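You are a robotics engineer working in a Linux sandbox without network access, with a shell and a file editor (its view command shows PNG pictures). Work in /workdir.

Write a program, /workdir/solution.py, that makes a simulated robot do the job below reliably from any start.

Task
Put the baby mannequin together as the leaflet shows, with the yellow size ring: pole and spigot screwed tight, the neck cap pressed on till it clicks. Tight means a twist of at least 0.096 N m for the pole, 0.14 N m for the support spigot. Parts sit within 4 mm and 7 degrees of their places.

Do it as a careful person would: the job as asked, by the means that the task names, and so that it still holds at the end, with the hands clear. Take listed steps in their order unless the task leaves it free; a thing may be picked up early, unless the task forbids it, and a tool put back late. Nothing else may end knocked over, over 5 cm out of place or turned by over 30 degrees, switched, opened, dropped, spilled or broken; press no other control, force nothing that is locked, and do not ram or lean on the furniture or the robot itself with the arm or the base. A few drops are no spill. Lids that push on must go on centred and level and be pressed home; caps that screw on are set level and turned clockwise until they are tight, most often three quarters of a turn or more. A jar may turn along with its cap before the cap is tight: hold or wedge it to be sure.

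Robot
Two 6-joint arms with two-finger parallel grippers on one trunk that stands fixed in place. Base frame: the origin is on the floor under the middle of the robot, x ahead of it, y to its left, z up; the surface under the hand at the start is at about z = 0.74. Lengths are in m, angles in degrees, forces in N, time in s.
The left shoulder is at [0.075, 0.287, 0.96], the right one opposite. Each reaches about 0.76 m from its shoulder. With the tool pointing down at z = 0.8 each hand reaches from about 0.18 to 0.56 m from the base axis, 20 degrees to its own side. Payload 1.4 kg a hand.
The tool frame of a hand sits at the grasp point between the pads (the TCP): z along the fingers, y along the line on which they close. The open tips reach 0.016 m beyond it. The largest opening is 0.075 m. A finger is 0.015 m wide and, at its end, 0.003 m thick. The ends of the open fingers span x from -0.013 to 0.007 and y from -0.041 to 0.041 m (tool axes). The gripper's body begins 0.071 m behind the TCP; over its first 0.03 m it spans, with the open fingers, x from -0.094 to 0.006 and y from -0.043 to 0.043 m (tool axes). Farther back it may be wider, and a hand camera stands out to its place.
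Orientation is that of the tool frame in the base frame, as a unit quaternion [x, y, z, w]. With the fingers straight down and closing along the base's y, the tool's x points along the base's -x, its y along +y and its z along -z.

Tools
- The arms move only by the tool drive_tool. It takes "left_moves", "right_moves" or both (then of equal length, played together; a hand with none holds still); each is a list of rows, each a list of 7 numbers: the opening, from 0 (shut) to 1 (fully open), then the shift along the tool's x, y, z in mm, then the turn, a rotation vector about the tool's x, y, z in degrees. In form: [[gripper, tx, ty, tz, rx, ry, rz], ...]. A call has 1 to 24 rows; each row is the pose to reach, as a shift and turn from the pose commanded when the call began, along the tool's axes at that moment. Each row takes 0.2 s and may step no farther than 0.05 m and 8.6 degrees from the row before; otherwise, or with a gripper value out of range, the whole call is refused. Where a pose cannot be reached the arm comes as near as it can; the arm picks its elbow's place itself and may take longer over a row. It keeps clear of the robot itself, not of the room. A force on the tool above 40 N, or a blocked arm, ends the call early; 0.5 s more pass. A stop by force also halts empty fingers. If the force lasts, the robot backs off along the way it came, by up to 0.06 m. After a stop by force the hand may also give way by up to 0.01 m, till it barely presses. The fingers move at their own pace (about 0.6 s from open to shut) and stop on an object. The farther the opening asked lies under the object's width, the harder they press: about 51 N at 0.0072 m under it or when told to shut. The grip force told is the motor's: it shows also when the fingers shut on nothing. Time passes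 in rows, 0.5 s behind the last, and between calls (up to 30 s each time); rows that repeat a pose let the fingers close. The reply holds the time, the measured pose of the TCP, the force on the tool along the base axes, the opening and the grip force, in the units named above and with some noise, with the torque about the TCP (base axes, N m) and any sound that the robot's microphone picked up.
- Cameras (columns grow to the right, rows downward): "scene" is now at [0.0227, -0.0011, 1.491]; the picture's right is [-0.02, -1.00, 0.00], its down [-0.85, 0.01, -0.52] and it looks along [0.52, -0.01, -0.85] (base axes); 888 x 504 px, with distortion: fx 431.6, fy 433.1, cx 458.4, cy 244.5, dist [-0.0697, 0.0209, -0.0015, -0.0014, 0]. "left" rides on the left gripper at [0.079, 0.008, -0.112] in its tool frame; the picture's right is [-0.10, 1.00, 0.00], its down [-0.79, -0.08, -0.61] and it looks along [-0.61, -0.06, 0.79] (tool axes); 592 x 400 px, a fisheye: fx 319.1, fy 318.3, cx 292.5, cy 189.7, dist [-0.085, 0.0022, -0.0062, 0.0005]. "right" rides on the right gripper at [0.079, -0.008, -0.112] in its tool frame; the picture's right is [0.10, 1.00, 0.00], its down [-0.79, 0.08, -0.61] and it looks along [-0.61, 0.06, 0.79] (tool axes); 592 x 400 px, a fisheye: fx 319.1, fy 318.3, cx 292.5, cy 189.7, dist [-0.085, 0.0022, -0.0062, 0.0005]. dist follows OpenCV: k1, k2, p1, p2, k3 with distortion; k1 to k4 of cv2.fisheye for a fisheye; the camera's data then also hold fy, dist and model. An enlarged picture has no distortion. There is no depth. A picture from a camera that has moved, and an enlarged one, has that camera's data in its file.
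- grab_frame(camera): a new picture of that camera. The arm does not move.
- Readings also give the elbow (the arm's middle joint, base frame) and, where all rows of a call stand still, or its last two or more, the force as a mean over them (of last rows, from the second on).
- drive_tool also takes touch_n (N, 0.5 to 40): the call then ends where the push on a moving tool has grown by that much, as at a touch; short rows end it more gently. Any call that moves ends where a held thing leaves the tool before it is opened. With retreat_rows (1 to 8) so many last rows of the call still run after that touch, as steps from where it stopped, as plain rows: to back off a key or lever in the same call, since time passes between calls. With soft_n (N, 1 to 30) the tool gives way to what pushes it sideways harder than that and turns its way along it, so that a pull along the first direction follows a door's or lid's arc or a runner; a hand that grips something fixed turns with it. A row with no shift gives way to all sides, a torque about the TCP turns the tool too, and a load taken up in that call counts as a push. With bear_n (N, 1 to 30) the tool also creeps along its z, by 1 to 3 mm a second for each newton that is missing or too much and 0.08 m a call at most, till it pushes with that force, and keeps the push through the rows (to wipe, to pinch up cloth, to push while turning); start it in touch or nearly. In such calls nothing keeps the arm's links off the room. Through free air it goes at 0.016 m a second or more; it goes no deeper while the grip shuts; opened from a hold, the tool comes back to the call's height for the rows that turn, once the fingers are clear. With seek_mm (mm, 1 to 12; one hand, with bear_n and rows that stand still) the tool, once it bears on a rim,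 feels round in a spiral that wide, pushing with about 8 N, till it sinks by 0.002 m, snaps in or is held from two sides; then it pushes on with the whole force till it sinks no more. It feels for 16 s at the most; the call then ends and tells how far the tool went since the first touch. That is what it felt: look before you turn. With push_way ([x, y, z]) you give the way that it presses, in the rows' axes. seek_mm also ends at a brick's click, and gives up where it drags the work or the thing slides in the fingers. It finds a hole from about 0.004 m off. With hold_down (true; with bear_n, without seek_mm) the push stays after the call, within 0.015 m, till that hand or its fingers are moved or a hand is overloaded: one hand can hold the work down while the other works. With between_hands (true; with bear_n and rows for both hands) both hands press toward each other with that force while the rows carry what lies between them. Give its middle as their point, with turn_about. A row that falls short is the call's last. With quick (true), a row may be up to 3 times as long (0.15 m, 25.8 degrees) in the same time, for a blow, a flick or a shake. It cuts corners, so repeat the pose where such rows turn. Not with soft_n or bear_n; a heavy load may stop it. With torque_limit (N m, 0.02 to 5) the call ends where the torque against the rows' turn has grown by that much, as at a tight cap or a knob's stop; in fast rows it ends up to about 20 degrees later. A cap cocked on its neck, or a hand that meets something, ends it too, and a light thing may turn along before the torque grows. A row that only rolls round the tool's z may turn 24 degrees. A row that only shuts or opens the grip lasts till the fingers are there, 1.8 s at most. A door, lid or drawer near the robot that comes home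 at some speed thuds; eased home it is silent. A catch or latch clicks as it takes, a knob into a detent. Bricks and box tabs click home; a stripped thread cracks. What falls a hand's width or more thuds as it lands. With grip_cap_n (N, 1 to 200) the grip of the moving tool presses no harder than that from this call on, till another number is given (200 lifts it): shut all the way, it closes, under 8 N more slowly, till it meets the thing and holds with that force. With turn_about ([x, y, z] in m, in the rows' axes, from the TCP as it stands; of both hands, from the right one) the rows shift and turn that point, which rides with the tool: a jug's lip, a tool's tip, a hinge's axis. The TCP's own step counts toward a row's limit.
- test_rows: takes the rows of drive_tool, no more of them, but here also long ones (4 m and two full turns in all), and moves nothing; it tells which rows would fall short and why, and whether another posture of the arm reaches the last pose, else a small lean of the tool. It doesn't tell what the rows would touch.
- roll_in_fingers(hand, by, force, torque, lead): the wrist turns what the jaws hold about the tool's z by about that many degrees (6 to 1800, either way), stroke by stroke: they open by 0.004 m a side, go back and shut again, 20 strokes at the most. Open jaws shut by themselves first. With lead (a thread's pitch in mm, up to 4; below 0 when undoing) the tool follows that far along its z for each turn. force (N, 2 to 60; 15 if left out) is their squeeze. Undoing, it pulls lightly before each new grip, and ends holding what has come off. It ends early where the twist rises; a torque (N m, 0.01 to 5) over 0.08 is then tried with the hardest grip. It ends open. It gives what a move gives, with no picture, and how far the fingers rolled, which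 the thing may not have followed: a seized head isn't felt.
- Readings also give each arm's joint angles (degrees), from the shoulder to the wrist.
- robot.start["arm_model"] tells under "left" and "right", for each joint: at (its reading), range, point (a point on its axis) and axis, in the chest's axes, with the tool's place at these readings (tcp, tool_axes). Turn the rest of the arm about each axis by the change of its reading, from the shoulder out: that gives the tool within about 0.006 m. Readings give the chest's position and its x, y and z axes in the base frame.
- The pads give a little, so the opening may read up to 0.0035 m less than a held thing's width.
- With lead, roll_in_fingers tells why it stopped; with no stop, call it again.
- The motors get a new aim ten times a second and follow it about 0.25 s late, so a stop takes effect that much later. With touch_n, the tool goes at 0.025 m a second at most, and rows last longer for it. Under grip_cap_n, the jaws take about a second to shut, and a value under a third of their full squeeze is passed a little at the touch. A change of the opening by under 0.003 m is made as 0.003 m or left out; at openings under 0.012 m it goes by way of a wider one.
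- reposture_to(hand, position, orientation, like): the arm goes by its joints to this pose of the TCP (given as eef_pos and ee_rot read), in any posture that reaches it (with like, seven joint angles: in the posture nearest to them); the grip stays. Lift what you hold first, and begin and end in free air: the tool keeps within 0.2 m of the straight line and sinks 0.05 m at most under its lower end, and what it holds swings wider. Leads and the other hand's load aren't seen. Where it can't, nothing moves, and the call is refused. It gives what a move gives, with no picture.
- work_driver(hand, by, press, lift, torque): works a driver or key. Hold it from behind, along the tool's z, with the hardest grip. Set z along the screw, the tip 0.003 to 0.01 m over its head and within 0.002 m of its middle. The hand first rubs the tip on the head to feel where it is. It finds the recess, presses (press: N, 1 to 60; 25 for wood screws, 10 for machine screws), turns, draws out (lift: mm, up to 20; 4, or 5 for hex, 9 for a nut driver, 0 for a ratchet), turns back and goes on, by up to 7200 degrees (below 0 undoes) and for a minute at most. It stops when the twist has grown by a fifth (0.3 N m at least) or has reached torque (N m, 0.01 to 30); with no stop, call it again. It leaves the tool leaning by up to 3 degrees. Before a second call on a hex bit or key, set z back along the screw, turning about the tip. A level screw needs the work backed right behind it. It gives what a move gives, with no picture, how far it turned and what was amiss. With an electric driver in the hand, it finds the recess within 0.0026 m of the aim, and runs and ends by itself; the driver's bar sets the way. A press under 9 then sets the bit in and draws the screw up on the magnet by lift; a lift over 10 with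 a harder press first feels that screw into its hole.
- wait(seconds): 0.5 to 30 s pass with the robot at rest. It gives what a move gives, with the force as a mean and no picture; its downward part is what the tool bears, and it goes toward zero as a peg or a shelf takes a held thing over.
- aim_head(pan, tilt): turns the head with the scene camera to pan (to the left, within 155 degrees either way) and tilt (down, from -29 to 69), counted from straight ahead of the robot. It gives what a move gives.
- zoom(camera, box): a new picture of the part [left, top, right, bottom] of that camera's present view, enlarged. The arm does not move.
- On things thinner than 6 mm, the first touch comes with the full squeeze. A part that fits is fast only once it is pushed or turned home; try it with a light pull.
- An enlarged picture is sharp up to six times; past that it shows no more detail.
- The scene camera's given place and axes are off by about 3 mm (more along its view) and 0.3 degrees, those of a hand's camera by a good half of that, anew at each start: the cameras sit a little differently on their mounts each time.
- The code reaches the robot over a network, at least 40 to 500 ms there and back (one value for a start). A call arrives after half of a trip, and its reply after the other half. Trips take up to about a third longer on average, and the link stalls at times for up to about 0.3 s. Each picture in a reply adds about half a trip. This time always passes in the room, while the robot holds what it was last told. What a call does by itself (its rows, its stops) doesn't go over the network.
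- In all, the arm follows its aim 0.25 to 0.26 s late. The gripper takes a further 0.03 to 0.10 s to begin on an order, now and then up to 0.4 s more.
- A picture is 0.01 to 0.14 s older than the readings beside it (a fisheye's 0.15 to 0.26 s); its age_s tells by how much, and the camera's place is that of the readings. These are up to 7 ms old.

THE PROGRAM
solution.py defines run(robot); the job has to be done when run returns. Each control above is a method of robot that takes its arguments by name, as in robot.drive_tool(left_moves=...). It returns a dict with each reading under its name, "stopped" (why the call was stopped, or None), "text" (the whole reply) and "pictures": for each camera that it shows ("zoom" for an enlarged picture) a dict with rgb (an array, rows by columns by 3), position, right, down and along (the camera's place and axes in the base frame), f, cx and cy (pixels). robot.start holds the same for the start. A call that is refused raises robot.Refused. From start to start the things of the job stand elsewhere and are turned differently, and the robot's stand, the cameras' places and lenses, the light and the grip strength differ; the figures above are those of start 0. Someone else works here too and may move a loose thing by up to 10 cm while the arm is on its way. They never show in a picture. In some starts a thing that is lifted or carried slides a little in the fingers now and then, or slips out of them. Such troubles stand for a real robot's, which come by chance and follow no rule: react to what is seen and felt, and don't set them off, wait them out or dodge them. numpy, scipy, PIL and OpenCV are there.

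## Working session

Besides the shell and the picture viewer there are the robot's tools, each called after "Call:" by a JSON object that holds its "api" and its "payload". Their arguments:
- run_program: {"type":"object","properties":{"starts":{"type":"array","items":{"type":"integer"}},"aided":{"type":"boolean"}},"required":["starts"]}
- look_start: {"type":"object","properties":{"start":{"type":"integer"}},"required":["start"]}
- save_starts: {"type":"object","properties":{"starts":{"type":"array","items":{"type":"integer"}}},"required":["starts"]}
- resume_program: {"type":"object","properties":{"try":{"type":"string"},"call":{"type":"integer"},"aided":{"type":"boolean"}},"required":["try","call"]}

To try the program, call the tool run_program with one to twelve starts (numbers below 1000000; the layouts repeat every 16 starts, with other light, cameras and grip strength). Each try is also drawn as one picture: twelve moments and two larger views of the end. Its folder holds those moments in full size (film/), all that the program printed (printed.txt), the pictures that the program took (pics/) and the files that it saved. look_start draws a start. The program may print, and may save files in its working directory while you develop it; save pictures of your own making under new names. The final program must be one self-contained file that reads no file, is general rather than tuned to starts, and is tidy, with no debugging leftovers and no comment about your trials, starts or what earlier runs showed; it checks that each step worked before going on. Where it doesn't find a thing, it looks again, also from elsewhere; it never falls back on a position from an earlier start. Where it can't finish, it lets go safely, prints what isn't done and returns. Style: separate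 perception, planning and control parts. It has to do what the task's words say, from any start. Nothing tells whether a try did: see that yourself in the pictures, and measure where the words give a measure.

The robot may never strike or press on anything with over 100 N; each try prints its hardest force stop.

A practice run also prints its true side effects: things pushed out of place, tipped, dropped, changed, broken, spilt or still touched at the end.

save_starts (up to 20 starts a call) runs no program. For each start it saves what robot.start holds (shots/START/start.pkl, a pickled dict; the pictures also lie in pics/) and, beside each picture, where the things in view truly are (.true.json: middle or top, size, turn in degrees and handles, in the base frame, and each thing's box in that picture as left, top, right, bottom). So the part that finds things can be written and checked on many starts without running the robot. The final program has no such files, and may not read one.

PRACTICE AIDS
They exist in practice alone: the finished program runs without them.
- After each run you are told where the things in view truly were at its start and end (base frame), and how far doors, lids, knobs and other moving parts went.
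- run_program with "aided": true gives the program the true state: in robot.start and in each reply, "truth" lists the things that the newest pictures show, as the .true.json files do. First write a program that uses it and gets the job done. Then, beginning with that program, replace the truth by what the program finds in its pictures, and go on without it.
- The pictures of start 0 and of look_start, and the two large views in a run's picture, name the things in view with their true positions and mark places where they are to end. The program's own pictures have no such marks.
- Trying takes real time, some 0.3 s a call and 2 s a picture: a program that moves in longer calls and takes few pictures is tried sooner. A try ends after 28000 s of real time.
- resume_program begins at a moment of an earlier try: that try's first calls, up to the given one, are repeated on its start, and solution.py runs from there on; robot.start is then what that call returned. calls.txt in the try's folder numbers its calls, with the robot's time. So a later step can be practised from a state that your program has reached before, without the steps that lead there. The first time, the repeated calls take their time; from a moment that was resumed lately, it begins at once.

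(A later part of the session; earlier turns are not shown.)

```bash
cd /workdir; cat src/20_fit.py
```

```text
# ======================================================================================
# Perception: fitting shapes to the edges in pictures
# ======================================================================================

# Usual colour of each material as (warmth = log R/B, log brightness), the table's being zero.
TONES = np.array([(0, 0), (0.7, 0.25), (1.5, -0.1), (2.0, 0.3), (-0.6, -0.5), (1.15, 0.2),
                  (0.4, -0.8), (0.3, 0.0), (0.4, -0.3)])


class Frame:
    """A pose, given in a parent frame, that fits may correct."""

    def __init__(self, T, parent=None):
        self.T, self.parent = np.array(T, float), parent

    def chain(self):
        return [self] + (self.parent.chain() if self.parent else [])

    def world(self):
        return self.parent.world() @ self.T if self.parent else self.T.copy()


class Body(Frame):
    def __init__(self, name, shape, T, parent=None):
        super().__init__(T, parent)
        self.name, self.shape = name, shape

    def middle(self):
        return apply(self.world(), self.shape.centre)


class View(Frame):
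    """One picture with its lens; the frame is the camera's (x right, y down, z ahead)."""

    def __init__(self, picture, T=None, parent=None):
        super().__init__(self.told(picture) if T is None else T, parent)
        self.f = np.array([picture["f"], picture.get("fy", picture["f"])])
        self.c = np.array([picture["cx"], picture["cy"]])
        self.model, self.dist = picture.get("model"), picture.get("dist")
        self.size = np.array(picture["rgb"].shape[1::-1])
        logs = np.log(picture["rgb"].astype(np.float32) + 10)
        r, g, b = cv2.split(cv2.GaussianBlur(logs, (0, 0), 0.6))
        self.tones = cv2.merge([r - b, (r + g + b) / 3, g - (r + b) / 2])
        self.screens = []

    @staticmethod
    def told(picture):
        axes = np.c_[picture["right"], picture["down"], picture["along"]]
        return pose(Rotation.from_matrix(axes).as_matrix(), picture["position"])

    def eye(self):
        return self.world()[:3, 3]

    def _distort(self, x, y, z):
        k = self.dist
        if self.model == "fisheye":
            r = np.maximum(np.hypot(x, y), 1e-9)
            t = np.minimum(np.arctan2(r, z), 1.35)
            s = t * (1 + t * t * (k[0] + t * t * (k[1] + t * t * (k[2] + t * t * k[3])))) / r
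            return np.stack([x * s, y * s], -1)
        z = np.maximum(z, 1e-4)
        a, b = x / z, y / z
        if self.model == "radial":
            r2 = np.minimum(a * a + b * b, 4)
            g = 1 + k[0] * r2 + k[1] * r2 * r2
            a, b = (a * g + 2 * k[2] * a * b + k[3] * (r2 + 2 * a * a),
                    b * g + k[2] * (r2 + 2 * b * b) + 2 * k[3] * a * b)
        return np.stack([a, b], -1)

    def project(self, points):
        local = apply(inv(self.world()), points)
        return self._distort(*np.moveaxis(local, -1, 0)) * self.f + self.c

    def rays(self, pixels):
        goal = (np.asarray(pixels, float) - self.c) / self.f

        def direction(p):
            if self.model != "fisheye":
                return unit(np.concatenate([p, np.ones_like(p[..., :1])], -1))
            t = norm(p)[..., None]
            return np.concatenate([unit(p) * np.sin(t), np.cos(t)], -1)

        guess = goal.copy()
        for _ in range(8 if self.model else 0):
            guess += goal - self._distort(*np.moveaxis(direction(guess), -1, 0))
        return direction(guess) @ self.world()[:3, :3].T

    def on_level(self, pixels, z):
        rays, eye = self.rays(pixels), self.eye()
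        return eye + rays * ((z - eye[2]) / np.minimum(rays[..., 2], -1e-3))[..., None]

    def shows(self, pixels, margin=0):
        inside = ((pixels >= margin) & (pixels <= self.size - 1 - margin)).all(-1)
        return inside & (norm(pixels - self.c) < 290) if self.model == "fisheye" else inside

    def sample(self, pixels):
        return cv2.remap(self.tones, pixels.astype(np.float32), None, cv2.INTER_LINEAR,
                         borderMode=cv2.BORDER_REPLICATE)


def first_hit(eye, rays, bodies):
    """Depth, material and the body's number (-1: none) for rays from one eye."""
    depth = np.full(len(rays), np.inf)
    material = np.where(rays[:, 2] < -0.1, TABLE, OTHER)
    owner = np.full(len(rays), -1)
    for number, body in enumerate(bodies):
        back = inv(body.world())
        t, face = body.shape.cast(apply(back, eye), rays @ back[:3, :3].T)
        nearer = t < depth
        depth[nearer], owner[nearer] = t[nearer], number
        material[nearer] = body.shape.material[face[nearer]]
    return depth, material, owner


class Edges:
    """A body's outline in one view, and how much each spot across it looks like that edge."""

    def __init__(self, view, body, scenery, reach, count):
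        self.view, self.body = view, body
        T, eye = body.world(), view.eye()
        self.scale = view.f[0] / max(norm(body.middle() - eye), 0.05)
        step = max(4 / self.scale, 9 * body.shape.radius / count)
        local, run, crease = body.shape.outline(apply(inv(T), eye), step)
        points = apply(T, local)
        pixels = view.project(points)
        along = unit(view.project(points + run @ T[:3, :3].T * 1e-4) - pixels)
        across = along[:, ::-1] * [1, -1]
        keep = view.shows(pixels, 3)
        local, points, pixels, along, across, crease = (
            a[keep] for a in (local, points, pixels, along, across, crease))
        self.count = 0
        if not len(local):
            return
        rays = view.rays(np.r_[pixels - 1.5 * across, pixels + 1.5 * across])
        bodies = [body] + [b for b in scenery + view.screens if b is not body]
        depth, material, owner = (a.reshape(2, -1) for a in first_hit(eye, rays, bodies))
        own_depth = norm(points - eye)
        slack = 0.6 * MM + 4 / self.scale
        keep = (depth.max(0) > own_depth - slack) & (owner == 0).any(0)
        keep &= ~((owner > 0) & (depth < own_depth - slack - 2 * MM)).any(0)
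        self.local, self.pixels, self.across = local[keep], pixels[keep], across[keep]
        self.material, self.crease = material[:, keep], crease[keep]
        self.count = len(self.local)
        if self.count:
            self._measure(along[keep], float(np.clip(reach * self.scale, 3, 90)))

    def _measure(self, along, reach):
        self.pitch = max(0.5, reach / 24)
        n, w = int(np.ceil(reach / self.pitch)), 3
        marks = np.arange(-n - w, n + w + 1) * self.pitch
        line = self.pixels[:, None] + self.across[:, None] * marks[:, None]
        spread = max(1.0, self.pitch)
        profile = sum(self.view.sample(line + along[:, None] * k * spread) for k in (-2, -1, 0, 1, 2))
        length = 2 * n + 1
        jump = sum(weight * (profile[:, w + k:w + k + length] - profile[:, w - k:w - k + length])
                   for k, weight in ((1, 0.45), (2, 0.35), (3, 0.2))) / 5
        before, after = self.material
        expected = TONES[after] - TONES[before]
        vague = np.isin(self.material, (STEEL, OTHER)).any(0)
        warm = np.where(vague, np.abs(expected[:, 0]) > 0.8, np.abs(expected[:, 0]) > 0.25)
        light = ~vague & (np.abs(expected[:, 1]) > 0.6)
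        size = np.hypot(jump[..., 0], jump[..., 1])
        agreement = (jump[..., :2] * unit(np.sign(expected) * np.c_[warm, 0.7 * light])[:, None]).sum(2)
        strength = np.where((warm | light)[:, None], np.minimum(size, 2 * agreement), size).clip(0)
        full = np.where(warm | light, 0.22, 0.1)[:, None]
        left, mid, right = strength[:, :-2], strength[:, 1:-1], strength[:, 2:]
        peak = (mid >= left) & (mid > right) & self.view.shows(line[:, w + 1:-w - 1], 2)
        between = 0.5 * (left - right) / np.minimum(left - 2 * mid + right, -1e-6)
        score = np.where(peak, mid ** 3 / (mid ** 3 + full ** 3) * (1 + 0.5 * np.minimum(mid, 1)), 0)
        best = np.argsort(-score, axis=1)[:, :5]
        self.score = np.take_along_axis(score, best, 1)
        self.offset = np.take_along_axis(marks[w + 1:-w - 1] + between.clip(-1, 1) * self.pitch, best, 1)
        self.trust = np.where((self.material == STEEL).any(0) & ~warm, 0.5, 1.0)

    def pull(self, sigma):
        """World points, their gradients, and how far and how surely the edges pull them."""
        points = apply(self.body.world(), self.local)
        pixels = self.view.project(points + np.r_[np.zeros((1, 3)), np.eye(3) * 1e-5][:, None])
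        place = ((pixels - self.pixels) * self.across).sum(2)
        gap = self.offset - place[0][:, None]
        likely = self.score * np.exp(-0.5 * (gap / sigma) ** 2)
        total = likely.sum(1) + 1e-12
        self.found = total / (total + 0.15)
        self.gap = (likely * gap).sum(1) / total
        return points, (place[1:] - place[0]).T / 1e-5, self.gap, self.found * self.trust


class Prior:
    """Lets a fit move a frame: spreads along and about its own axes, or a full covariance."""

    def __init__(self, frame, spread, T=None):
        spread = np.asarray(spread, float)
        self.frame, self.T = frame, frame.T.copy() if T is None else T
        self.information = np.diag(spread ** -2.0) if spread.ndim == 1 else np.linalg.inv(spread)

    def miss(self):
        return twist(inv(self.T) @ self.frame.T)


class Fit:
    """Moves the frames that have priors till the bodies' outlines lie on the views' edges."""

    def __init__(self, views, bodies, priors, scenery=(), reach=8 * MM, count=150, finest=0.8):
        self.priors = priors
        scenery = list(bodies) + [b for b in scenery if b not in bodies]
        while True:
            self.edges = [Edges(v, b, scenery, reach, count) for v in views for b in bodies]
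            self.edges = [e for e in self.edges if e.count]
            for share in (0.5, 0.5, 0.35, 0.35, 0.25, 0.25, 0.18):
                self._step(share * reach, finest)
            if reach * 0.18 * max([e.scale for e in self.edges] + [0]) < finest:
                break
            reach *= 0.36

    def _step(self, width, finest):
        n = 6 * len(self.priors)
        H, g = np.zeros((n, n)), np.zeros(n)
        for e in self.edges:
            sigma = max(width * e.scale, finest)
            points, gradient, gap, weight = e.pull(sigma)
            J = np.zeros((len(points), n))
            for i, prior in enumerate(self.priors):
                sign = (prior.frame in e.body.chain()) - (prior.frame in e.view.chain())
                if sign:
                    W = prior.frame.world()
                    local = gradient @ W[:3, :3]
                    J[:, 6 * i:6 * i + 6] = sign * np.c_[local, np.cross(apply(inv(W), points), local)]
            weight = weight / (sigma ** 2 + (0.25 * MM * e.scale) ** 2)
            H += (J.T * weight) @ J
            g += J.T @ (weight * gap)
        self.evidence = H.copy()
        for i, prior in enumerate(self.priors):
            span = slice(6 * i, 6 * i + 6)
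            H[span, span] += prior.information
            g[span] -= prior.information @ prior.miss()
        self.covariance = np.linalg.inv(H)
        for prior, move in zip(self.priors, (self.covariance @ g).reshape(-1, 6)):
            prior.frame.T = prior.frame.T @ untwist(move)

    def spread_of(self, frame):
        i = 6 * [prior.frame for prior in self.priors].index(frame)
        return self.covariance[i:i + 6, i:i + 6]

    def support(self, body=None, view=None):
        """The share of the visible outline that was found, and how many points that is."""
        chosen = [e for e in self.edges if body in (None, e.body) and view in (None, e.view)]
        found = sum((e.found * e.trust).sum() for e in chosen)
        return found / max(sum(e.trust.sum() for e in chosen), 1), found
```

```bash
cd /workdir; cat dev/lib.py dev/kin0.py dev/shapefit.py dev/errfit.py dev/world010.py; cat dev/params.json; cat /tmp/t.py
```

```text
import glob,os,pickle,json,time,sys
import numpy as np
from PIL import Image
np.set_printoptions(precision=3,suppress=True,linewidth=170)
for _f in sorted(glob.glob('/workdir/src/*.py')): exec(compile(open(_f).read(),_f,'exec'))
def loadpic(path):
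    p=json.load(open(path[:-4]+'.json'));p={k:(np.array(v) if isinstance(v,list) else v) for k,v in p.items()}
    p['rgb']=np.array(Image.open(path).convert('RGB'));return p
def mkview(p,*a):
    v=View(p,*a);v.rgb=p['rgb'];return v
def draw(view,bodies,fit=None,scale=1,crop=None,scenery=()):
    img=cv2.resize(view.rgb,None,fx=scale,fy=scale,interpolation=cv2.INTER_CUBIC);allp=[]
    for b in bodies:
        es=[e for e in fit.edges if e.view is view and e.body is b] if fit else [Edges(view,b,list(bodies)+list(scenery),.002,300)]
        for e in es:
            if not e.count: continue
            P=view.project(apply(b.world(),e.local));allp.append(P);fo=e.found if fit else np.ones(len(P))
            for p,f in zip(P,fo): cv2.circle(img,tuple(int(x) for x in ((p+.5)*scale-.5)*16),14,(0,255,0) if f>.4 else (255,0,0),-1,cv2.LINE_AA,4)
    if crop and allp:
        P=np.concatenate(allp);c=(P.min(0)+P.max(0))/2*scale
        img=cv2.getRectSubPix(img,crop,(float(int(c[0])),float(int(c[1]))))
    return img
def grid(imgs,cols,path='/tmp/a.png'):
    W=max(i.shape[1] for i in imgs);H=max(i.shape[0] for i in imgs)
    im=Image.new('RGB',(W*cols,H*((len(imgs)+cols-1)//cols)))
    for k,i in enumerate(imgs): im.paste(Image.fromarray(i),((k%cols)*W,(k//cols)*H))
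    im.save(path)
import numpy as np, os, pickle
from scipy.spatial.transform import Rotation as Rot
def unit(v):
    v=np.asarray(v,float); return v/np.linalg.norm(v)
def rot(v): return Rot.from_rotvec(v).as_matrix()
def rvec(R): return Rot.from_matrix(R).as_rotvec()
def pose(R=np.eye(3),p=(0,0,0)):
    T=np.eye(4);T[:3,:3]=R;T[:3,3]=p;return T
def inv(T): return pose(T[:3,:3].T,-T[:3,:3].T@T[:3,3])
def tool_R(az,tilt,roll=0):
    "tool leaning by tilt (deg) so that it points toward azimuth az; camera behind/below"
    return rot([0,0,np.radians(az)])@rot([0,-np.radians(tilt),0])@np.diag([-1.,1,-1])@rot([0,0,np.radians(roll)])
def read(r,h): return pose(Rot.from_quat(r[h+'_ee_rot']).as_matrix(),r[h+'_eef_pos'])
def goto(robot,h,T):
    return robot.reposture_to(hand=h,position=[float(x) for x in T[:3,3]],orientation=[float(x) for x in Rot.from_matrix(T[:3,:3]).as_quat()])
def project(pic,X):
    X=np.atleast_2d(X)-pic['position']
    x,y,z=X@pic['right'],X@pic['down'],X@pic['along']
    m=pic.get('model');fy=pic.get('fy',pic['f'])
    if m=='fisheye':
        r=np.hypot(x,y);t=np.arctan2(r,z);k=pic['dist']
        s=t*(1+k[0]*t**2+k[1]*t**4+k[2]*t**6+k[3]*t**8)/np.maximum(r,1e-9);a,b=x*s,y*s
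    else:
        a,b=x/z,y/z
        if m=='radial':
            k=pic['dist'];r2=a*a+b*b;g=1+k[0]*r2+k[1]*r2*r2
            a,b=a*g+2*k[2]*a*b+k[3]*(r2+2*a*a),b*g+k[2]*(r2+2*b*b)+2*k[3]*a*b
    return np.c_[pic['f']*a+pic['cx'],fy*b+pic['cy']]
def zoom_at(robot,cam,pic,X,k):
    H,W=pic['rgb'].shape[:2];u,v=project(pic,X)[0];w,h=W/k/2,H/k/2
    u=np.clip(u,w,W-w);v=np.clip(v,h,H-h)
    return robot.zoom(camera=cam,box=[int(u-w),int(v-h),int(u+w),int(v+h)])['pictures']['zoom']
def park(robot):
    for h,s in (('left',1),('right',-1)): r=robot.reposture_to(hand=h,position=[0.15,0.55*s,1.0],orientation=[0,1,0,0])
    return r
class Kin:
    def __init__(s,start,h):
        m=start['arm_model'][h];s.sg=1 if h=='left' else -1
        s.base=np.array([0.06,0.3*s.sg,0.96]);s.lim=np.radians(np.delete(np.array(m['range']),2,0))
        s.P=np.array([[0,0,0],[.02,0,0],[.02,0,.264],[-.04,0,.509],[-.04,0,.583],[-.04,0,.583]])+s.base
        s.A=np.array([[0,0,-s.sg],[0,1,0],[0,1,0],[0,1,0],[-s.sg,0,0],[0,1,0.]])
        s.R0=np.array([[1,0,0],[0,0,-s.sg],[0,s.sg,0.]]);s.off=np.array([.044,0,.1663])
    def frames(s,q):
        T=np.eye(4);out=[]
        for P,A,a in zip(s.P,s.A,q):
            R=rot(A*a);T=T@pose(R,P-R@P);out.append(T)
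        return out
    def fk(s,q): return s.frames(q)[-1]@pose(s.R0,s.P[5]+s.R0@s.off)
    def jac(s,q):
        F=s.frames(q);p=s.fk(q)[:3,3];J=np.zeros((6,6))
        for i in range(6):
            a=F[i][:3,:3]@s.A[i];o=F[i][:3,:3]@s.P[i]+F[i][:3,3];J[:3,i]=np.cross(a,p-o);J[3:,i]=a
        return J
    def ik(s,T):
        W=T[:3,3]-T[:3,:3]@s.off-s.base;az=np.arctan2(W[1],W[0])
        M=rot([0,0,-az])@T[:3,:3]@s.R0.T
        b=-s.sg*np.arccos(np.clip(M[1,1],-1,1));sb=np.sign(b)
        phi=np.arctan2(M[0,1]*sb,M[2,1]*sb)%(2*np.pi);q7=np.arctan2(M[1,0]*sb,-M[1,2]*sb)
        x=np.hypot(W[0],W[1])-.02-.074*np.sin(phi);z=W[2]-.074*np.cos(phi)
        L1,L2,k=.264,np.hypot(.06,.245),np.arctan2(.06,.245)
        c=(x*x+z*z-L1*L1-L2*L2)/(2*L1*L2)
        if abs(c)>1: return None
        e=np.arccos(c);q2=np.arctan2(x,z)-np.arctan2(L2*np.sin(e),L1+L2*c);q4=e+k
        return np.array([-s.sg*az,q2,q4,phi-q2-q4,abs(b),q7])
    def ok(s,q,m=0): return q is not None and bool(np.all(q>s.lim[:,0]+m) and np.all(q<s.lim[:,1]-m))
def row(T0,T,g):
    D=inv(T0)@T;return [float(g)]+[float(x) for x in np.r_[D[:3,3]*1000,np.degrees(rvec(D[:3,:3]))]]
CAM={'left':(np.array([.079,.008,-.112]),np.array([[-.10,1,0],[-.79,-.08,-.61],[-.61,-.06,.79]]).T),
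     'right':(np.array([.079,-.008,-.112]),np.array([[.10,1,0],[-.79,.08,-.61],[-.61,.06,.79]]).T)}
def slim(r): return {k:v for k,v in r.items() if k not in('pictures','text')}
exec(open('/workdir/dev/lib.py').read())
def slot(p,x,z,at):
    "x: inner face of back plate's outer side; z: top"
    b,c,l,w,h=x,x+p['gap'],x+p['gap']+p['lip'],p['w'],p['sh']
    out=[box(STEEL,(b-p['back'],b),(-w,w),(z-h,z),at),box(STEEL,(b,l),(-w,w),(z-h,z-h+p['floor']),at)]
    for s in(1,-1):
        out+=[box(STEEL,(b,l),sorted((s*p['in'],s*w)),(z-h+p['floor'],z),at),box(STEEL,(c,l),sorted((s*p['op'],s*p['in'])),(z-h+p['floor'],z),at)]
    return out
FLIP=turn(UP*np.pi)
def tenon(p,z): return block(WOOD,[(p['ta'],p['tb'],z),(p['ta'],p['tb'],z+p['th']-p['tc']),(p['ta']-p['td'],p['tb']-p['td'],z+p['th'])])
def armshape(p):
    n=7;sec=[(p[f'a{i}'],p[f'b{i}'],p[f'z{i}']) for i in range(n)]
    m,r=rod(CREAM,sec,sides=24)
    cx=np.array([p['c0']]+[p[f'c{i}'] for i in range(n)]+[p[f'c{n-1}']])*MM
    r[:,:,0]+=cx[:,None]
    return [(m,r),box(STEEL,(0,p['tt']),(-p['tw'],p['tw']),(0,p['tl'])),box(STEEL,(p['tt'],p['tt']+9),(-p['sw'],p['sw']),(p['s0'],p['s1']))]
SL=dict(gap=4.,lip=3,w=13.,sh=30,back=4,floor=3,**{'in':9.5,'op':5})
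MODELS={
'foot':(dict(R=85,h=10,c=1,r=11.5,hb=21,cb=1,rs=4,top=33,cs=1.2),lambda p:[rod(BLACK,[(p['R'],0),(p['R'],p['h']-p['c']),(p['R']-p['c'],p['h'])],sides=64),rod(STEEL,[(p['r'],p['h']),(p['r'],p['hb']-p['cb']),(p['r']-p['cb'],p['hb'])]),rod(STEEL,[(p['rs'],p['hb']),(p['rs'],p['top']-p['cs']),(p['rs']-p['cs'],p['top'])],sides=16)]),
'cover':(dict(R=27,h=9,r=19.5,H=12,ri=12.5),lambda p:[loft(STEEL,[(p['ri'],0),(p['R'],0),(p['R'],p['h']),(p['r'],p['h']),(p['r'],p['H']),(p['ri'],p['H']),(p['ri'],0)],sides=40)]),
'yellow':(dict(R=17,H=18,ri=9.8),lambda p:[loft(YELLOW,[(p['ri'],0),(p['R'],0),(p['R'],p['H']),(p['ri'],p['H']),(p['ri'],0)])]),
'neck':(dict(R=27,R2=27,H=35,r=5.5,top=43,c=1),lambda p:[rod(CREAM,[(p['R'],0),(p['R2'],p['H'])],sides=40),rod(STEEL,[(p['r'],p['H']),(p['r'],p['top']-p['c']),(p['r']-p['c'],p['top'])],sides=20)]),
'cap':(dict(R=27.5,H=10,r=9,r2=12,z2=21,r3=9,top=27),lambda p:[rod(WOOD,[(p['R'],0),(p['R'],p['H'])],sides=40),rod(WOOD,[(p['r'],p['H']),(p['r'],p['z2']-6),(p['r2']-.7,p['z2']-3),(p['r2'],p['z2']),(p['r2']-.7,p['z2']+3.2),(p['r3'],p['top'])],sides=24)]),
'pole':(dict(R=9,H=55,r=4,top=66,c=1.2,ri=4.3),lambda p:[loft(STEEL,[(0,12),(p['ri'],12),(p['ri'],0),(p['R'],0),(p['R'],p['H']),(0,p['H'])]),rod(STEEL,[(p['r'],p['H']),(p['r'],p['top']-p['c']),(p['r']-p['c'],p['top'])],sides=16)]),
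'spigot':(dict(R=13.3,H=22,r=10,top=54,c=4,d=3,ri=4.3),lambda p:[loft(BLACK,[(0,12),(p['ri'],12),(p['ri'],0),(p['R'],0),(p['R'],p['H']),(0,p['H'])]),rod(STEEL,[(p['r'],p['H']),(p['r'],p['top']-p['c']),(p['r']-p['d'],p['top'])])]),
'waist':(dict(a0=75,b0=58,a1=74,b1=60,z1=25,a2=71,b2=58,z2=50,a3=68,b3=54,H=74,n=2.4,ta=25,tb=14,th=20,tc=3,td=3),lambda p:[rod(CREAM,[(p['a0'],p['b0'],0),(p['a1'],p['b1'],25),(p['a2'],p['b2'],50),(p['a3'],p['b3'],p['H'])],sides=48,power=p['n']),tenon(p,p['H'])]),
'hip':(dict(a0=74,b0=55,z0=55,a1=78,b1=59,z1=80,a3=75,b3=58,H=114,n=2.4,ta=25,tb=14,th=20,tc=3,td=3,lx=46,l0=28,l1=32,m0=30,m1=38),lambda p:[rod(CREAM,[(p['a0'],p['b0'],p['z0']),(p['a1'],p['b1'],p['z1']),(p['a3'],p['b3'],p['H'])],sides=48,power=p['n']),tenon(p,p['H'])]+[rod(CREAM,[(p['l0'],p['m0'],0),(p['l1'],p['m1'],p['z0'])],at=shift((s*p['lx']*MM,0,0))) for s in(1,-1)]),
'chest':(dict(a0=68,b0=54,a1=70,b1=57,z1=35,a2=73,b2=52,z2=70,a3=70,b3=42,z3=92,a4=52,b4=32,z4=107,a5=28,b5=26,H=115,n=2.4,r=14,top=137,c=4,d=2.5,sx=76,sz=90,**SL),lambda p:[rod(CREAM,[(p['a0'],p['b0'],0)]+[(p[f'a{i}'],p[f'b{i}'],p[f'z{i}']) for i in(1,2,3,4)]+[(p['a5'],p['b5'],p['H'])],sides=48,power=p['n']),rod(WOOD,[(p['r'],p['H']),(p['r'],p['top']-p['c']),(p['r']-p['d'],p['top'])])]+slot(p,p['sx'],p['sz'],np.eye(4))+slot(p,p['sx'],p['sz'],FLIP)),
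'board':(dict(a=70,b=30,h=12,x=35,r=3.5,top=24),lambda p:[box(BOARD,(-p['a'],p['a']),(-p['b'],p['b']),(0,p['h']))]+[rod(BOARD,[(p['r'],p['h']),(p['r'],p['top']-1),(p['r']-1,p['top'])],sides=16,at=shift((s*p['x']*MM,0,0))) for s in(1,-1)]),
'holder':(dict(a=60,b=45,h=8,pa=10,pb=13,H=150,sx=14,sz=155,**SL),lambda p:[box(BLACK,(-p['a'],p['a']),(-p['b'],p['b']),(0,p['h'])),box(BLACK,(-p['pa'],p['pa']),(-p['pb'],p['pb']),(p['h'],p['H']))]+slot(p,p['sx'],p['sz'],np.eye(4))+slot(p,p['sx'],p['sz'],FLIP)),
'arm':(dict(a0=16,b0=16,z0=-106,c0=62,a1=19,b1=20,z1=-70,c1=53,a2=22,b2=23,z2=-35,c2=44,a3=23.5,b3=25,z3=-5,c3=36,a4=22,b4=23,z4=15,c4=31,a5=17,b5=17,z5=30,c5=26,a6=10,b6=10,z6=38,c6=22,tt=3,tw=8.5,tl=22,sw=4,s0=3,s1=19),armshape),
}
NAMES={'mannequin foot':'foot','cover ring':'cover','yellow size ring':'yellow','hip piece':'hip','waist piece':'waist','chest piece':'chest','neck piece':'neck','mannequin arm':'arm','pole':'pole','support spigot':'spigot','neck cap':'cap','peg board':'board','arm holder':'holder','blue size ring':'blue'}
P={k:dict(v[0]) for k,v in MODELS.items()}
if os.path.exists('/workdir/dev/params.json'):
    for k,v in json.load(open('/workdir/dev/params.json')).items(): P[k].update({a:b for a,b in v.items() if a in P[k]})
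def saveP(): json.dump({k:{a:round(float(b),2) for a,b in v.items()} for k,v in P.items()},open('/workdir/dev/params.json','w'))
def mk(name):
    if name=='blue': return Shape(*[(BLUE,r) for m,r in MODELS['yellow'][1](P['yellow'])])
    return Shape(*MODELS[name][1](P[name]))
def verts(name,p): return np.concatenate([r.reshape(-1,3) for m,r in MODELS[name][1](p)])
def shapefit(name,groups,reach,fixed=(),sd=2.0,count=300,iters=(0.5,0.35,0.25,0.18)):
    "groups: list of (views, body, priors, scenery); priors are private to the group"
    keys=[k for k in P[name] if k not in fixed]
    for share in iters:
        shape=mk(name);V=verts(name,P[name]);D=np.array([(verts(name,{**P[name],k:P[name][k]+.01})-V)/.01 for k in keys])
        tree=cKDTree(V);E=shape.edges;ei=tree.query(E.reshape(-1,3))[1].reshape(-1,2)
        m=len(keys);Hs=np.diag([(0.1 if k=='n' else sd)**-2. for k in keys]);gs=np.zeros(m);back=[];sup=[]
        for views,body,priors,scen in groups:
            body.shape=shape;n=6*len(priors);H=np.zeros((n+m,n+m));g=np.zeros(n+m)
            for v in views:
                e=Edges(v,body,scen,reach,count)
                if not e.count: continue
                sigma=max(share*reach*e.scale,.8);pts,gr,gap,w=e.pull(sigma);sup.append(e.found.mean())
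                run=E[:,1]-E[:,0];t=(np.einsum('ij,kj->ik',e.local,run)-(E[:,0]*run).sum(1))/(run*run).sum(1);t=t.clip(0,1)
                j=norm(E[None,:,0]+t[...,None]*run-e.local[:,None]).argmin(1);t=t[np.arange(len(j)),j][:,None]
                dX=D[:,ei[j,0]]*(1-t)+D[:,ei[j,1]]*t
                J=np.zeros((len(pts),n+m));J[:,n:]=(dX*(gr@body.world()[:3,:3])).sum(2).T
                for i,pr in enumerate(priors):
                    sg=(pr.frame in body.chain())-(pr.frame in v.chain())
                    if sg: W=pr.frame.world();l=gr@W[:3,:3];J[:,6*i:6*i+6]=sg*np.c_[l,np.cross(apply(inv(W),pts),l)]
                w=w/(sigma**2+(.25*MM*e.scale)**2);H+=(J.T*w)@J;g+=J.T@(w*gap)
            for i,pr in enumerate(priors):
                s=slice(6*i,6*i+6);H[s,s]+=pr.information;g[s]-=pr.information@pr.miss()
            A=np.linalg.inv(H[:n,:n]);B=H[:n,n:];Hs+=H[n:,n:]-B.T@A@B;gs+=g[n:]-B.T@A@g[:n];back.append((A,B,g[:n],priors))
        d=np.linalg.solve(Hs,gs)
        for k,x in zip(keys,d): P[name][k]+=x
        for A,B,g,priors in back:
            for pr,mv in zip(priors,(A@(g-B@d)).reshape(-1,6)): pr.frame.T=pr.frame.T@untwist(mv)
    shape=mk(name)
    for _,b,_,_ in groups: b.shape=shape
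    sdv=np.sqrt(np.diag(np.linalg.inv(Hs)))
    return f'{name} sup {np.mean(sup):.2f} '+' '.join(f'{k}={P[name][k]:.1f}'+('?' if s>.5 else '') for k,s in zip(keys,sdv))
def load_start(s,run='009'):
    d=pickle.load(open(f'/workdir/runs/{run}_start{s}/log.pkl','rb'))
    cam=Frame(View.told(d['scene']));items=[]
    for t,z in d['z']:
        n=NAMES[t['name']];sh=mk(n);v=mkview(z,np.eye(4),cam)
        R=rot(UP*t['yaw']*DEG)
        b=Body(n,sh,pose(R,np.array(t['centre'])-R@sh.centre));b.truth=t;b.view=v
        if t['tilt']==0: b.T[2,3]=TABLE_Z
        items.append(b)
    return cam,items,d
def prism(material,secs,sg=1):
    "secs: (x0,x1,y0,y1,z)"
    rings=[[(x1,y1,z),(x0,y1,z),(x0,y0,z),(x1,y0,z)] for x0,x1,y0,y1,z in secs]
    rings=[[np.mean(rings[0],0)]*4]+rings+[[np.mean(rings[-1],0)]*4]
    r=np.array(rings,float)*MM
    if sg<0: r=(r*[1,-1,1])[:,::-1]
    return material,r
def gripper(p,w=75):
    out=[]
    for sg in(1,-1):
        out.append(prism(BLACK,[(p[f'l{i}'],p[f'h{i}'],w/2,w/2+p[f't{i}'],p[f'z{i}']) for i in range(6)],sg))
    return out+[box(BLACK,(-94,p['bx']),(-43,43),(-85,p['bz']))]
MODELS['grip']=(dict(z0=-68,l0=-94,h0=6,t0=26,z1=-56,l1=-94,h1=6,t1=26,z2=-42,l2=-45,h2=6,t2=19,z3=-22,l3=-22,h3=6,t3=12,z4=0,l4=-12,h4=6,t4=6,z5=16,l5=-5,h5=3,t5=3,bx=0,bz=-68),gripper)
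if 'grip' not in P:
    P['grip']=dict(MODELS['grip'][0]);P['grip'].update(json.load(open('/workdir/dev/params.json')).get('grip',{}))
def toolT(r,h): return pose(Rotation.from_quat(r[h+'_ee_rot']).as_matrix(),r[h+'_eef_pos'])
exec(open('/workdir/dev/shapefit.py').read())
sys.path.insert(0,'dev');import kin0
OUT=pickle.load(open('dev/loc010.pkl','rb'));st=pickle.load(open('shots/0/start.pkl','rb'))
def grav(K,q):
    F=K.frames(q);ms=[(1,[.02,0,.13],1.4),(2,[-.02,0,.39],1.0),(3,[-.04,0,.55],.45),(4,[-.04,0,.583],.35)]
    pts=[(i,apply(F[i],K.base+p),m) for i,p,m in ms]+[(5,apply(K.fk(q),[-.044,0,-.085]),.6)]
    return np.array([sum(m*np.cross(p-apply(F[j],K.P[j]),[0,0,-9.81])@(F[j][:3,:3]@K.A[j]) for i,p,m in pts if i>=j) for j in range(6)])
def skew(v): return np.array([[0,-v[2],v[1]],[v[2],0,-v[0]],[-v[1],v[0],0]])
def feats(K,q,qc):
    J=K.jac(q);T=K.fk(q);g=grav(K,q);R=T[:3,:3];F=K.frames(q);Z=np.zeros((3,3))
    def link(i,P): 
        Ri=F[i][:3,:3] if i>=0 else np.eye(3);o=apply(F[i],P) if i>=0 else P
        return np.block([[Ri*.1,-skew(T[:3,3]-o)@Ri],[Z,Ri]])
    return dict(off=J*.03,mount=np.block([[R*.002,Z],[Z,R*.003]]),flex=J*g*np.array([0,.003,.003,.01,.01,.01]),gsign=J*np.tanh(g/.05)*.005,lash=J*np.sign(qc-q)*.005,
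      sin=np.c_[J*np.sin(q),J*np.cos(q)]*.01,sin2=np.c_[J*np.sin(2*q),J*np.cos(2*q)]*.005,base=link(-1,K.base)*.01,links=np.concatenate([link(i,K.P[i+1]) for i in range(5)],1)*.01,toolrot=np.r_[Z,R]*.03,worldrot=np.r_[Z,np.eye(3)]*.03,lin=J*q*.01,wt=np.r_[np.eye(3),Z]*.03,tt=np.r_[R,Z]*.02)
D=[]
for s in OUT:
  for h in HANDS:
    K=kin0.Kin(st,h);R=[x for x in OUT[s]['res'] if x[0]==h and x[-1]>.62];rows=[]
    for x in R:
        q=np.radians(np.delete(x[2][h+'_joint angles'],2));T=toolT(x[2],h)
        rows.append((feats(K,q,x[1]),np.r_[x[3][:3,3]-T[:3,3],rotvec(x[3][:3,:3]@T[:3,:3].T)]))
    D.append(rows)
sg=np.array([.0006]*3+[.002]*3)
def test(names,show=False):
    out=[]
    for rows in D:
        A=np.array([np.concatenate([f[n] for n in names],1)/sg[:,None] for f,e in rows]);y=np.array([e/sg for f,e in rows]);res=[]
        H=np.einsum('nij,nik->jk',A,A)+np.eye(A.shape[2]);g=np.einsum('nij,ni->j',A,y)
        for a,b in zip(A,y): res.append((b-a@np.linalg.solve(H-a.T@a,g-a.T@b))*sg)
        res=np.array(res);out+=[np.sqrt((res[:,:3]**2).sum(1).mean())*1e3,np.sqrt((res[:,3:]**2).sum(1).mean())*57.3]
        if show:
            x=np.linalg.solve(H,g);i=0
            for n in names: m=rows[0][0][n].shape[1];print('   ',n,np.round(x[i:i+m],2));i+=m
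    print(names,np.round(out,2))
if __name__=='__main__':
  test(['mount']);test(['off','mount'])
  for n in ('flex','gsign','lash','sin','sin2','base','links','toolrot','worldrot','lin'): test(['off','mount',n])
  test(['off','mount','flex','gsign','lash','sin','base','links'])
exec(open('/workdir/dev/shapefit.py').read())
OUT=pickle.load(open('/workdir/dev/loc010.pkl','rb'));W={};G=mk('grip')
for s in OUT:
    cam,items,d=load_start(s,'010');up=[b for b in items if b.truth['tilt']==0];cam.T=OUT[s]['cam2']
    for b,(n,T) in zip(up,OUT[s]['bodies2']): b.T=T
    hv=[];it=iter(OUT[s]['res2'])
    for (h,q,r,fp,zp,name),x in zip(d['h'],OUT[s]['res']):
        if x[-1]<.62: continue
        T=toolT(r,h);tool=Frame(next(it)[3]);v=mkview(fp,inv(T)@View.told(fp),tool);z=mkview(zp,v.T,tool);v.screens=z.screens=[Body('g',G,np.eye(4),tool)]
        hv.append((tool,v,z,h,q,r))
    W[s]=(cam,items,up,hv)
def seen(b,hv,k=1): return [x[k] for x in hv if x[k].shows(x[k].project(b.middle()),40) and not np.isfinite(first_hit(x[k].eye(),unit(b.middle()-x[k].eye())[None],x[k].screens)[0][0])]
{"foot": {"R": 85.0, "h": 8.9, "c": 0.84, "r": 11.72, "hb": 20.01, "cb": -0.0, "rs": 3.06, "top": 33.0, "cs": 0.11}, "cover": {"R": 27.0, "h": 8.94, "r": 19.97, "H": 12.0, "ri": 12.38}, "yellow": {"R": 17.0, "H": 18.0, "ri": 9.14}, "neck": {"R": 27.12, "R2": 26.8, "H": 34.05, "r": 5.94, "top": 43.0, "c": 1.39}, "cap": {"R": 27.5, "H": 9.62, "r": 10.02, "r2": 12.21, "z2": 21.04, "r3": 10.31, "top": 27.0}, "pole": {"R": 9.0, "H": 55.0, "r": 4.0, "top": 66.0, "c": 1.2, "ri": 4.3}, "spigot": {"R": 13.3, "H": 22.0, "r": 10.0, "top": 54.0, "c": 4.0, "d": 3.0, "ri": 4.3}, "waist": {"a0": 75.09, "b0": 58.96, "a1": 74.74, "b1": 60.11, "z1": 25.0, "a2": 73.38, "b2": 59.21, "z2": 50.0, "a3": 72.34, "b3": 57.26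, "H": 70.48, "n": 2.4, "ta": 24.96, "tb": 13.85, "th": 24.0, "tc": 4.32, "td": 2.83}, "hip": {"a0": 77.67, "b0": 55.33, "z0": 61.91, "a1": 78.26, "b1": 58.13, "z1": 79.48, "a3": 75.31, "b3": 59.28, "H": 110.48, "n": 2.4, "ta": 25.05, "tb": 13.97, "th": 24.0, "tc": 4.33, "td": 2.87, "lx": 47.06, "l0": 28.87, "l1": 31.43, "m0": 32.81, "m1": 44.33}, "chest": {"a0": 72.24, "b0": 57.22, "a1": 73.29, "b1": 55.45, "z1": 29.04, "a2": 74.45, "b2": 50.3, "z2": 59.99, "a3": 74.12, "b3": 43.22, "z3": 82.41, "a4": 69.36, "b4": 38.18, "z4": 95.38, "a5": 38.9, "b5": 28.05, "H": 115.39, "n": 2.4, "r": 14.86, "top": 137.0, "c": 4.22, "d": 2.76, "sx": 75.27, "sz": 84.82, "gap": 5.09, "lip": 2.76, "w": 13.93, "sh": 34.53, "back": 2.7, "floor": 3.8, "in": 8.55, "op": 4.75}, "board": {"a": 70.0, "b": 30.0, "h": 11.14, "x": 38.05, "r": 3.77, "top": 24.0}, "holder": {"a": 59.82, "b": 45.0, "h": 6.32, "pa": 11.37, "pb": 13.17, "H": 148.64, "sx": 16.06, "sz": 155.0, "gap": 4.98, "lip": 2.81, "w": 14.22, "sh": 35.2, "back": 5.89, "floor": 3.68, "in": 8.34, "op": 3.96}, "arm": {"a0": 16.0, "b0": 16.0, "z0": -106.0, "c0": 62.0, "a1": 19.0, "b1": 20.0, "z1": -70.0, "c1": 53.0, "a2": 22.0, "b2": 23.0, "z2": -35.0, "c2": 44.0, "a3": 23.5, "b3": 25.0, "z3": -5.0, "c3": 36.0, "a4": 22.0, "b4": 23.0, "z4": 15.0, "c4": 31.0, "a5": 17.0, "b5": 17.0, "z5": 30.0, "c5": 26.0, "a6": 10.0, "b6": 10.0, "z6": 38.0, "c6": 22.0, "tt": 3.0, "tw": 8.5, "tl": 22.0, "sw": 4.0, "s0": 3.0, "s1": 19.0}, "grip": {"z0": -68.0, "l0": -94.0, "h0": 6.0, "t0": 26.0, "z1": -56.0, "l1": -94.0, "h1": 6.0, "t1": 26.0, "z2": -42.0, "l2": -45.0, "h2": 6.0, "t2": 19.0, "z3": -22.0, "l3": -22.0, "h3": 6.0, "t3": 12.0, "z4": 0.0, "l4": -12.0, "h4": 6.0, "t4": 6.0, "z5": 16.0, "l5": -5.0, "h5": 3.0, "t5": 3.0, "bx": 0.0, "bz": -68.0}}exec(open('/workdir/dev/world010.py').read())
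groups={'arm':[],'pole':[],'spigot':[]}
for s,(cam,items,up,hv) in W.items():
  for b in items:
    if b.name not in groups: continue
    c=np.array(b.truth['centre']);vs=[b.view]+seen(b,hv,2);best=[]
    for yaw in np.arange(0,360,30)*DEG:
      for roll in (np.arange(0,360,60)*DEG if b.name=='arm' else [0]):
        R=rot(UP*yaw)@rot(EY*np.pi/2)@rot(UP*roll)@(rot(EY*13*DEG) if b.name=='arm' else np.eye(3))
        b.T=pose(R,c-R@b.shape.centre)
        w=b.view.project(apply(b.T,b.shape.surface(200)[0]));t=b.view.sample(w[None])[0][:,0];best.append((np.mean(t if b.name=='arm' else np.minimum(t,-.1)),yaw,roll,b.T))
    best.sort(key=lambda x:-x[0]);res=[]
    for _,yaw,roll,T in best[:14 if b.name=='arm' else 4]:
        mid=Frame(T@shift(b.shape.centre));b.parent=mid;b.T=shift(-b.shape.centre)
        f=Fit(vs[:5],[b],[Prior(mid,[.003]*3+[.3]*3)],up,reach=.015 if b.name=='arm' else .008,count=60);res.append((f.support()[0],b.world()));b.parent=None
    res.sort(key=lambda x:-x[0]);b.T=res[0][1];print(s,b.name,len(vs),b.truth['tilt'],np.degrees(angle(b.T[:3,2],UP)),np.round([r[0] for r in res[:4]],2))
    groups[b.name].append((vs,b,[Prior(b,[.005]*3+[.1]*3)],up))
for reach in(.008,.005,.003,.002,.0015):
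    r=shapefit('arm',groups['arm'],reach,['tl'] if reach>.004 else [],sd=1.5,count=300,iters=(.4,.25))
print(r)
for n in('pole','spigot'):
  for reach in(.0015,.001): r=shapefit(n,groups[n],reach,['top'],sd=.5,count=300,iters=(.4,.25))
  print(r)
sh=mk('arm');print(sh.corners.min(0),sh.corners.max(0))
saveP();pickle.dump({n:[b.T for _,b,_,_ in g] for n,g in groups.items()},open('dev/lying010.pkl','wb'))
ims=[]
for vs,b,_,up in groups['arm']:
    c=sorted(vs[1:],key=lambda v:-Edges(v,b,up,.002,300).count);ims+=[draw(v,[b],scenery=up,crop=(440,440),scale=1 if v is b.view else 1.5) for v in [vs[0]]+c[:1]]
for n in('pole','spigot'):
    vs,b,_,up=groups[n][0];c=sorted(vs[1:],key=lambda v:-Edges(v,b,up,.002,300).count);ims+=[draw(v,[b],scenery=up,crop=(440,440),scale=2) for v in [vs[0]]+c[:1]]
grid(ims,4)
```

View /workdir/start0/pics/000_scene.png

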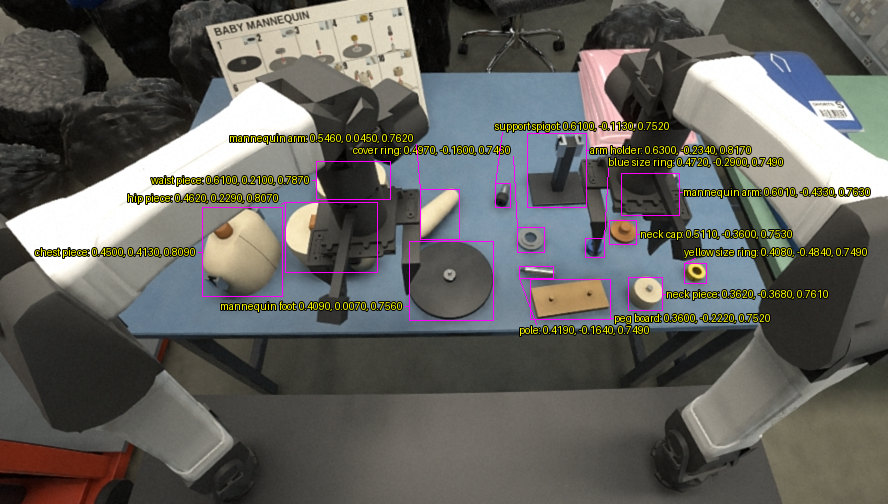

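```bash
cd /workdir; export OMP_NUM_THREADS=1 OPENBLAS_NUM_THREADS=1; sed -i 's/for k,v in json.load(open(.\/workdir\/dev\/params.json.)).items(): P\[k\].update({a:b for a,b in v.items() if a in P\[k\]})/for k,v in json.load(open("\/workdir\/dev\/params.json")).items():\n        if k in P: P[k].update({a:b for a,b in v.items() if a in P[k]})/' dev/shapefit.py; cp dev/params.json dev/params_bak.json; rm -f /tmp/a.png; time python /tmp/t.py
```

```text
16 arm 5 99 97.13536231398352 [0.57 0.51 0.49 0.45]
16 arm 8 67 69.94611296613668 [0.53 0.43 0.4  0.37]
16 pole 14 90 89.71396834023975 [0.65 0.51 0.43 0.38]
16 spigot 6 95 95.13085444359116 [0.67 0.38 0.24 0.24]
21 arm 9 67 70.02710784099078 [0.5  0.45 0.42 0.39]
21 arm 16 103 75.47516301165822 [0.53 0.53 0.45 0.36]
21 pole 15 90 91.39977670604212 [0.51 0.38 0.22 0.11]
21 spigot 6 95 94.55879207531893 [0.66 0.59 0.33 0.32]
arm sup 0.70 a0=15.7 b0=17.2 z0=-106.2 c0=59.7? a1=20.0 b1=20.3 z1=-79.9? c1=53.2 a2=22.5 b2=23.1 z2=-36.2? c2=41.9 a3=24.7 b3=25.0 z3=-0.0? c3=32.3 a4=24.4 b4=23.5 z4=16.6 c4=30.7 a5=17.9 b5=19.5 z5=31.3 c5=27.4 a6=9.3 b6=11.7 z6=39.7 c6=21.0 tt=0.5 tw=7.9 tl=24.1 sw=5.6 s0=1.4 s1=19.4
pole sup 0.60 R=8.7 H=55.4 r=3.2 c=1.5 ri=3.8
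spigot sup 0.70 R=13.4 H=20.3 r=9.9 c=4.2 d=3.4 ri=4.1
[ 0.    -0.025 -0.106] [0.075 0.025 0.04 ]
real	0m11.989s
user	0m10.489s
sys	0m1.206s
```

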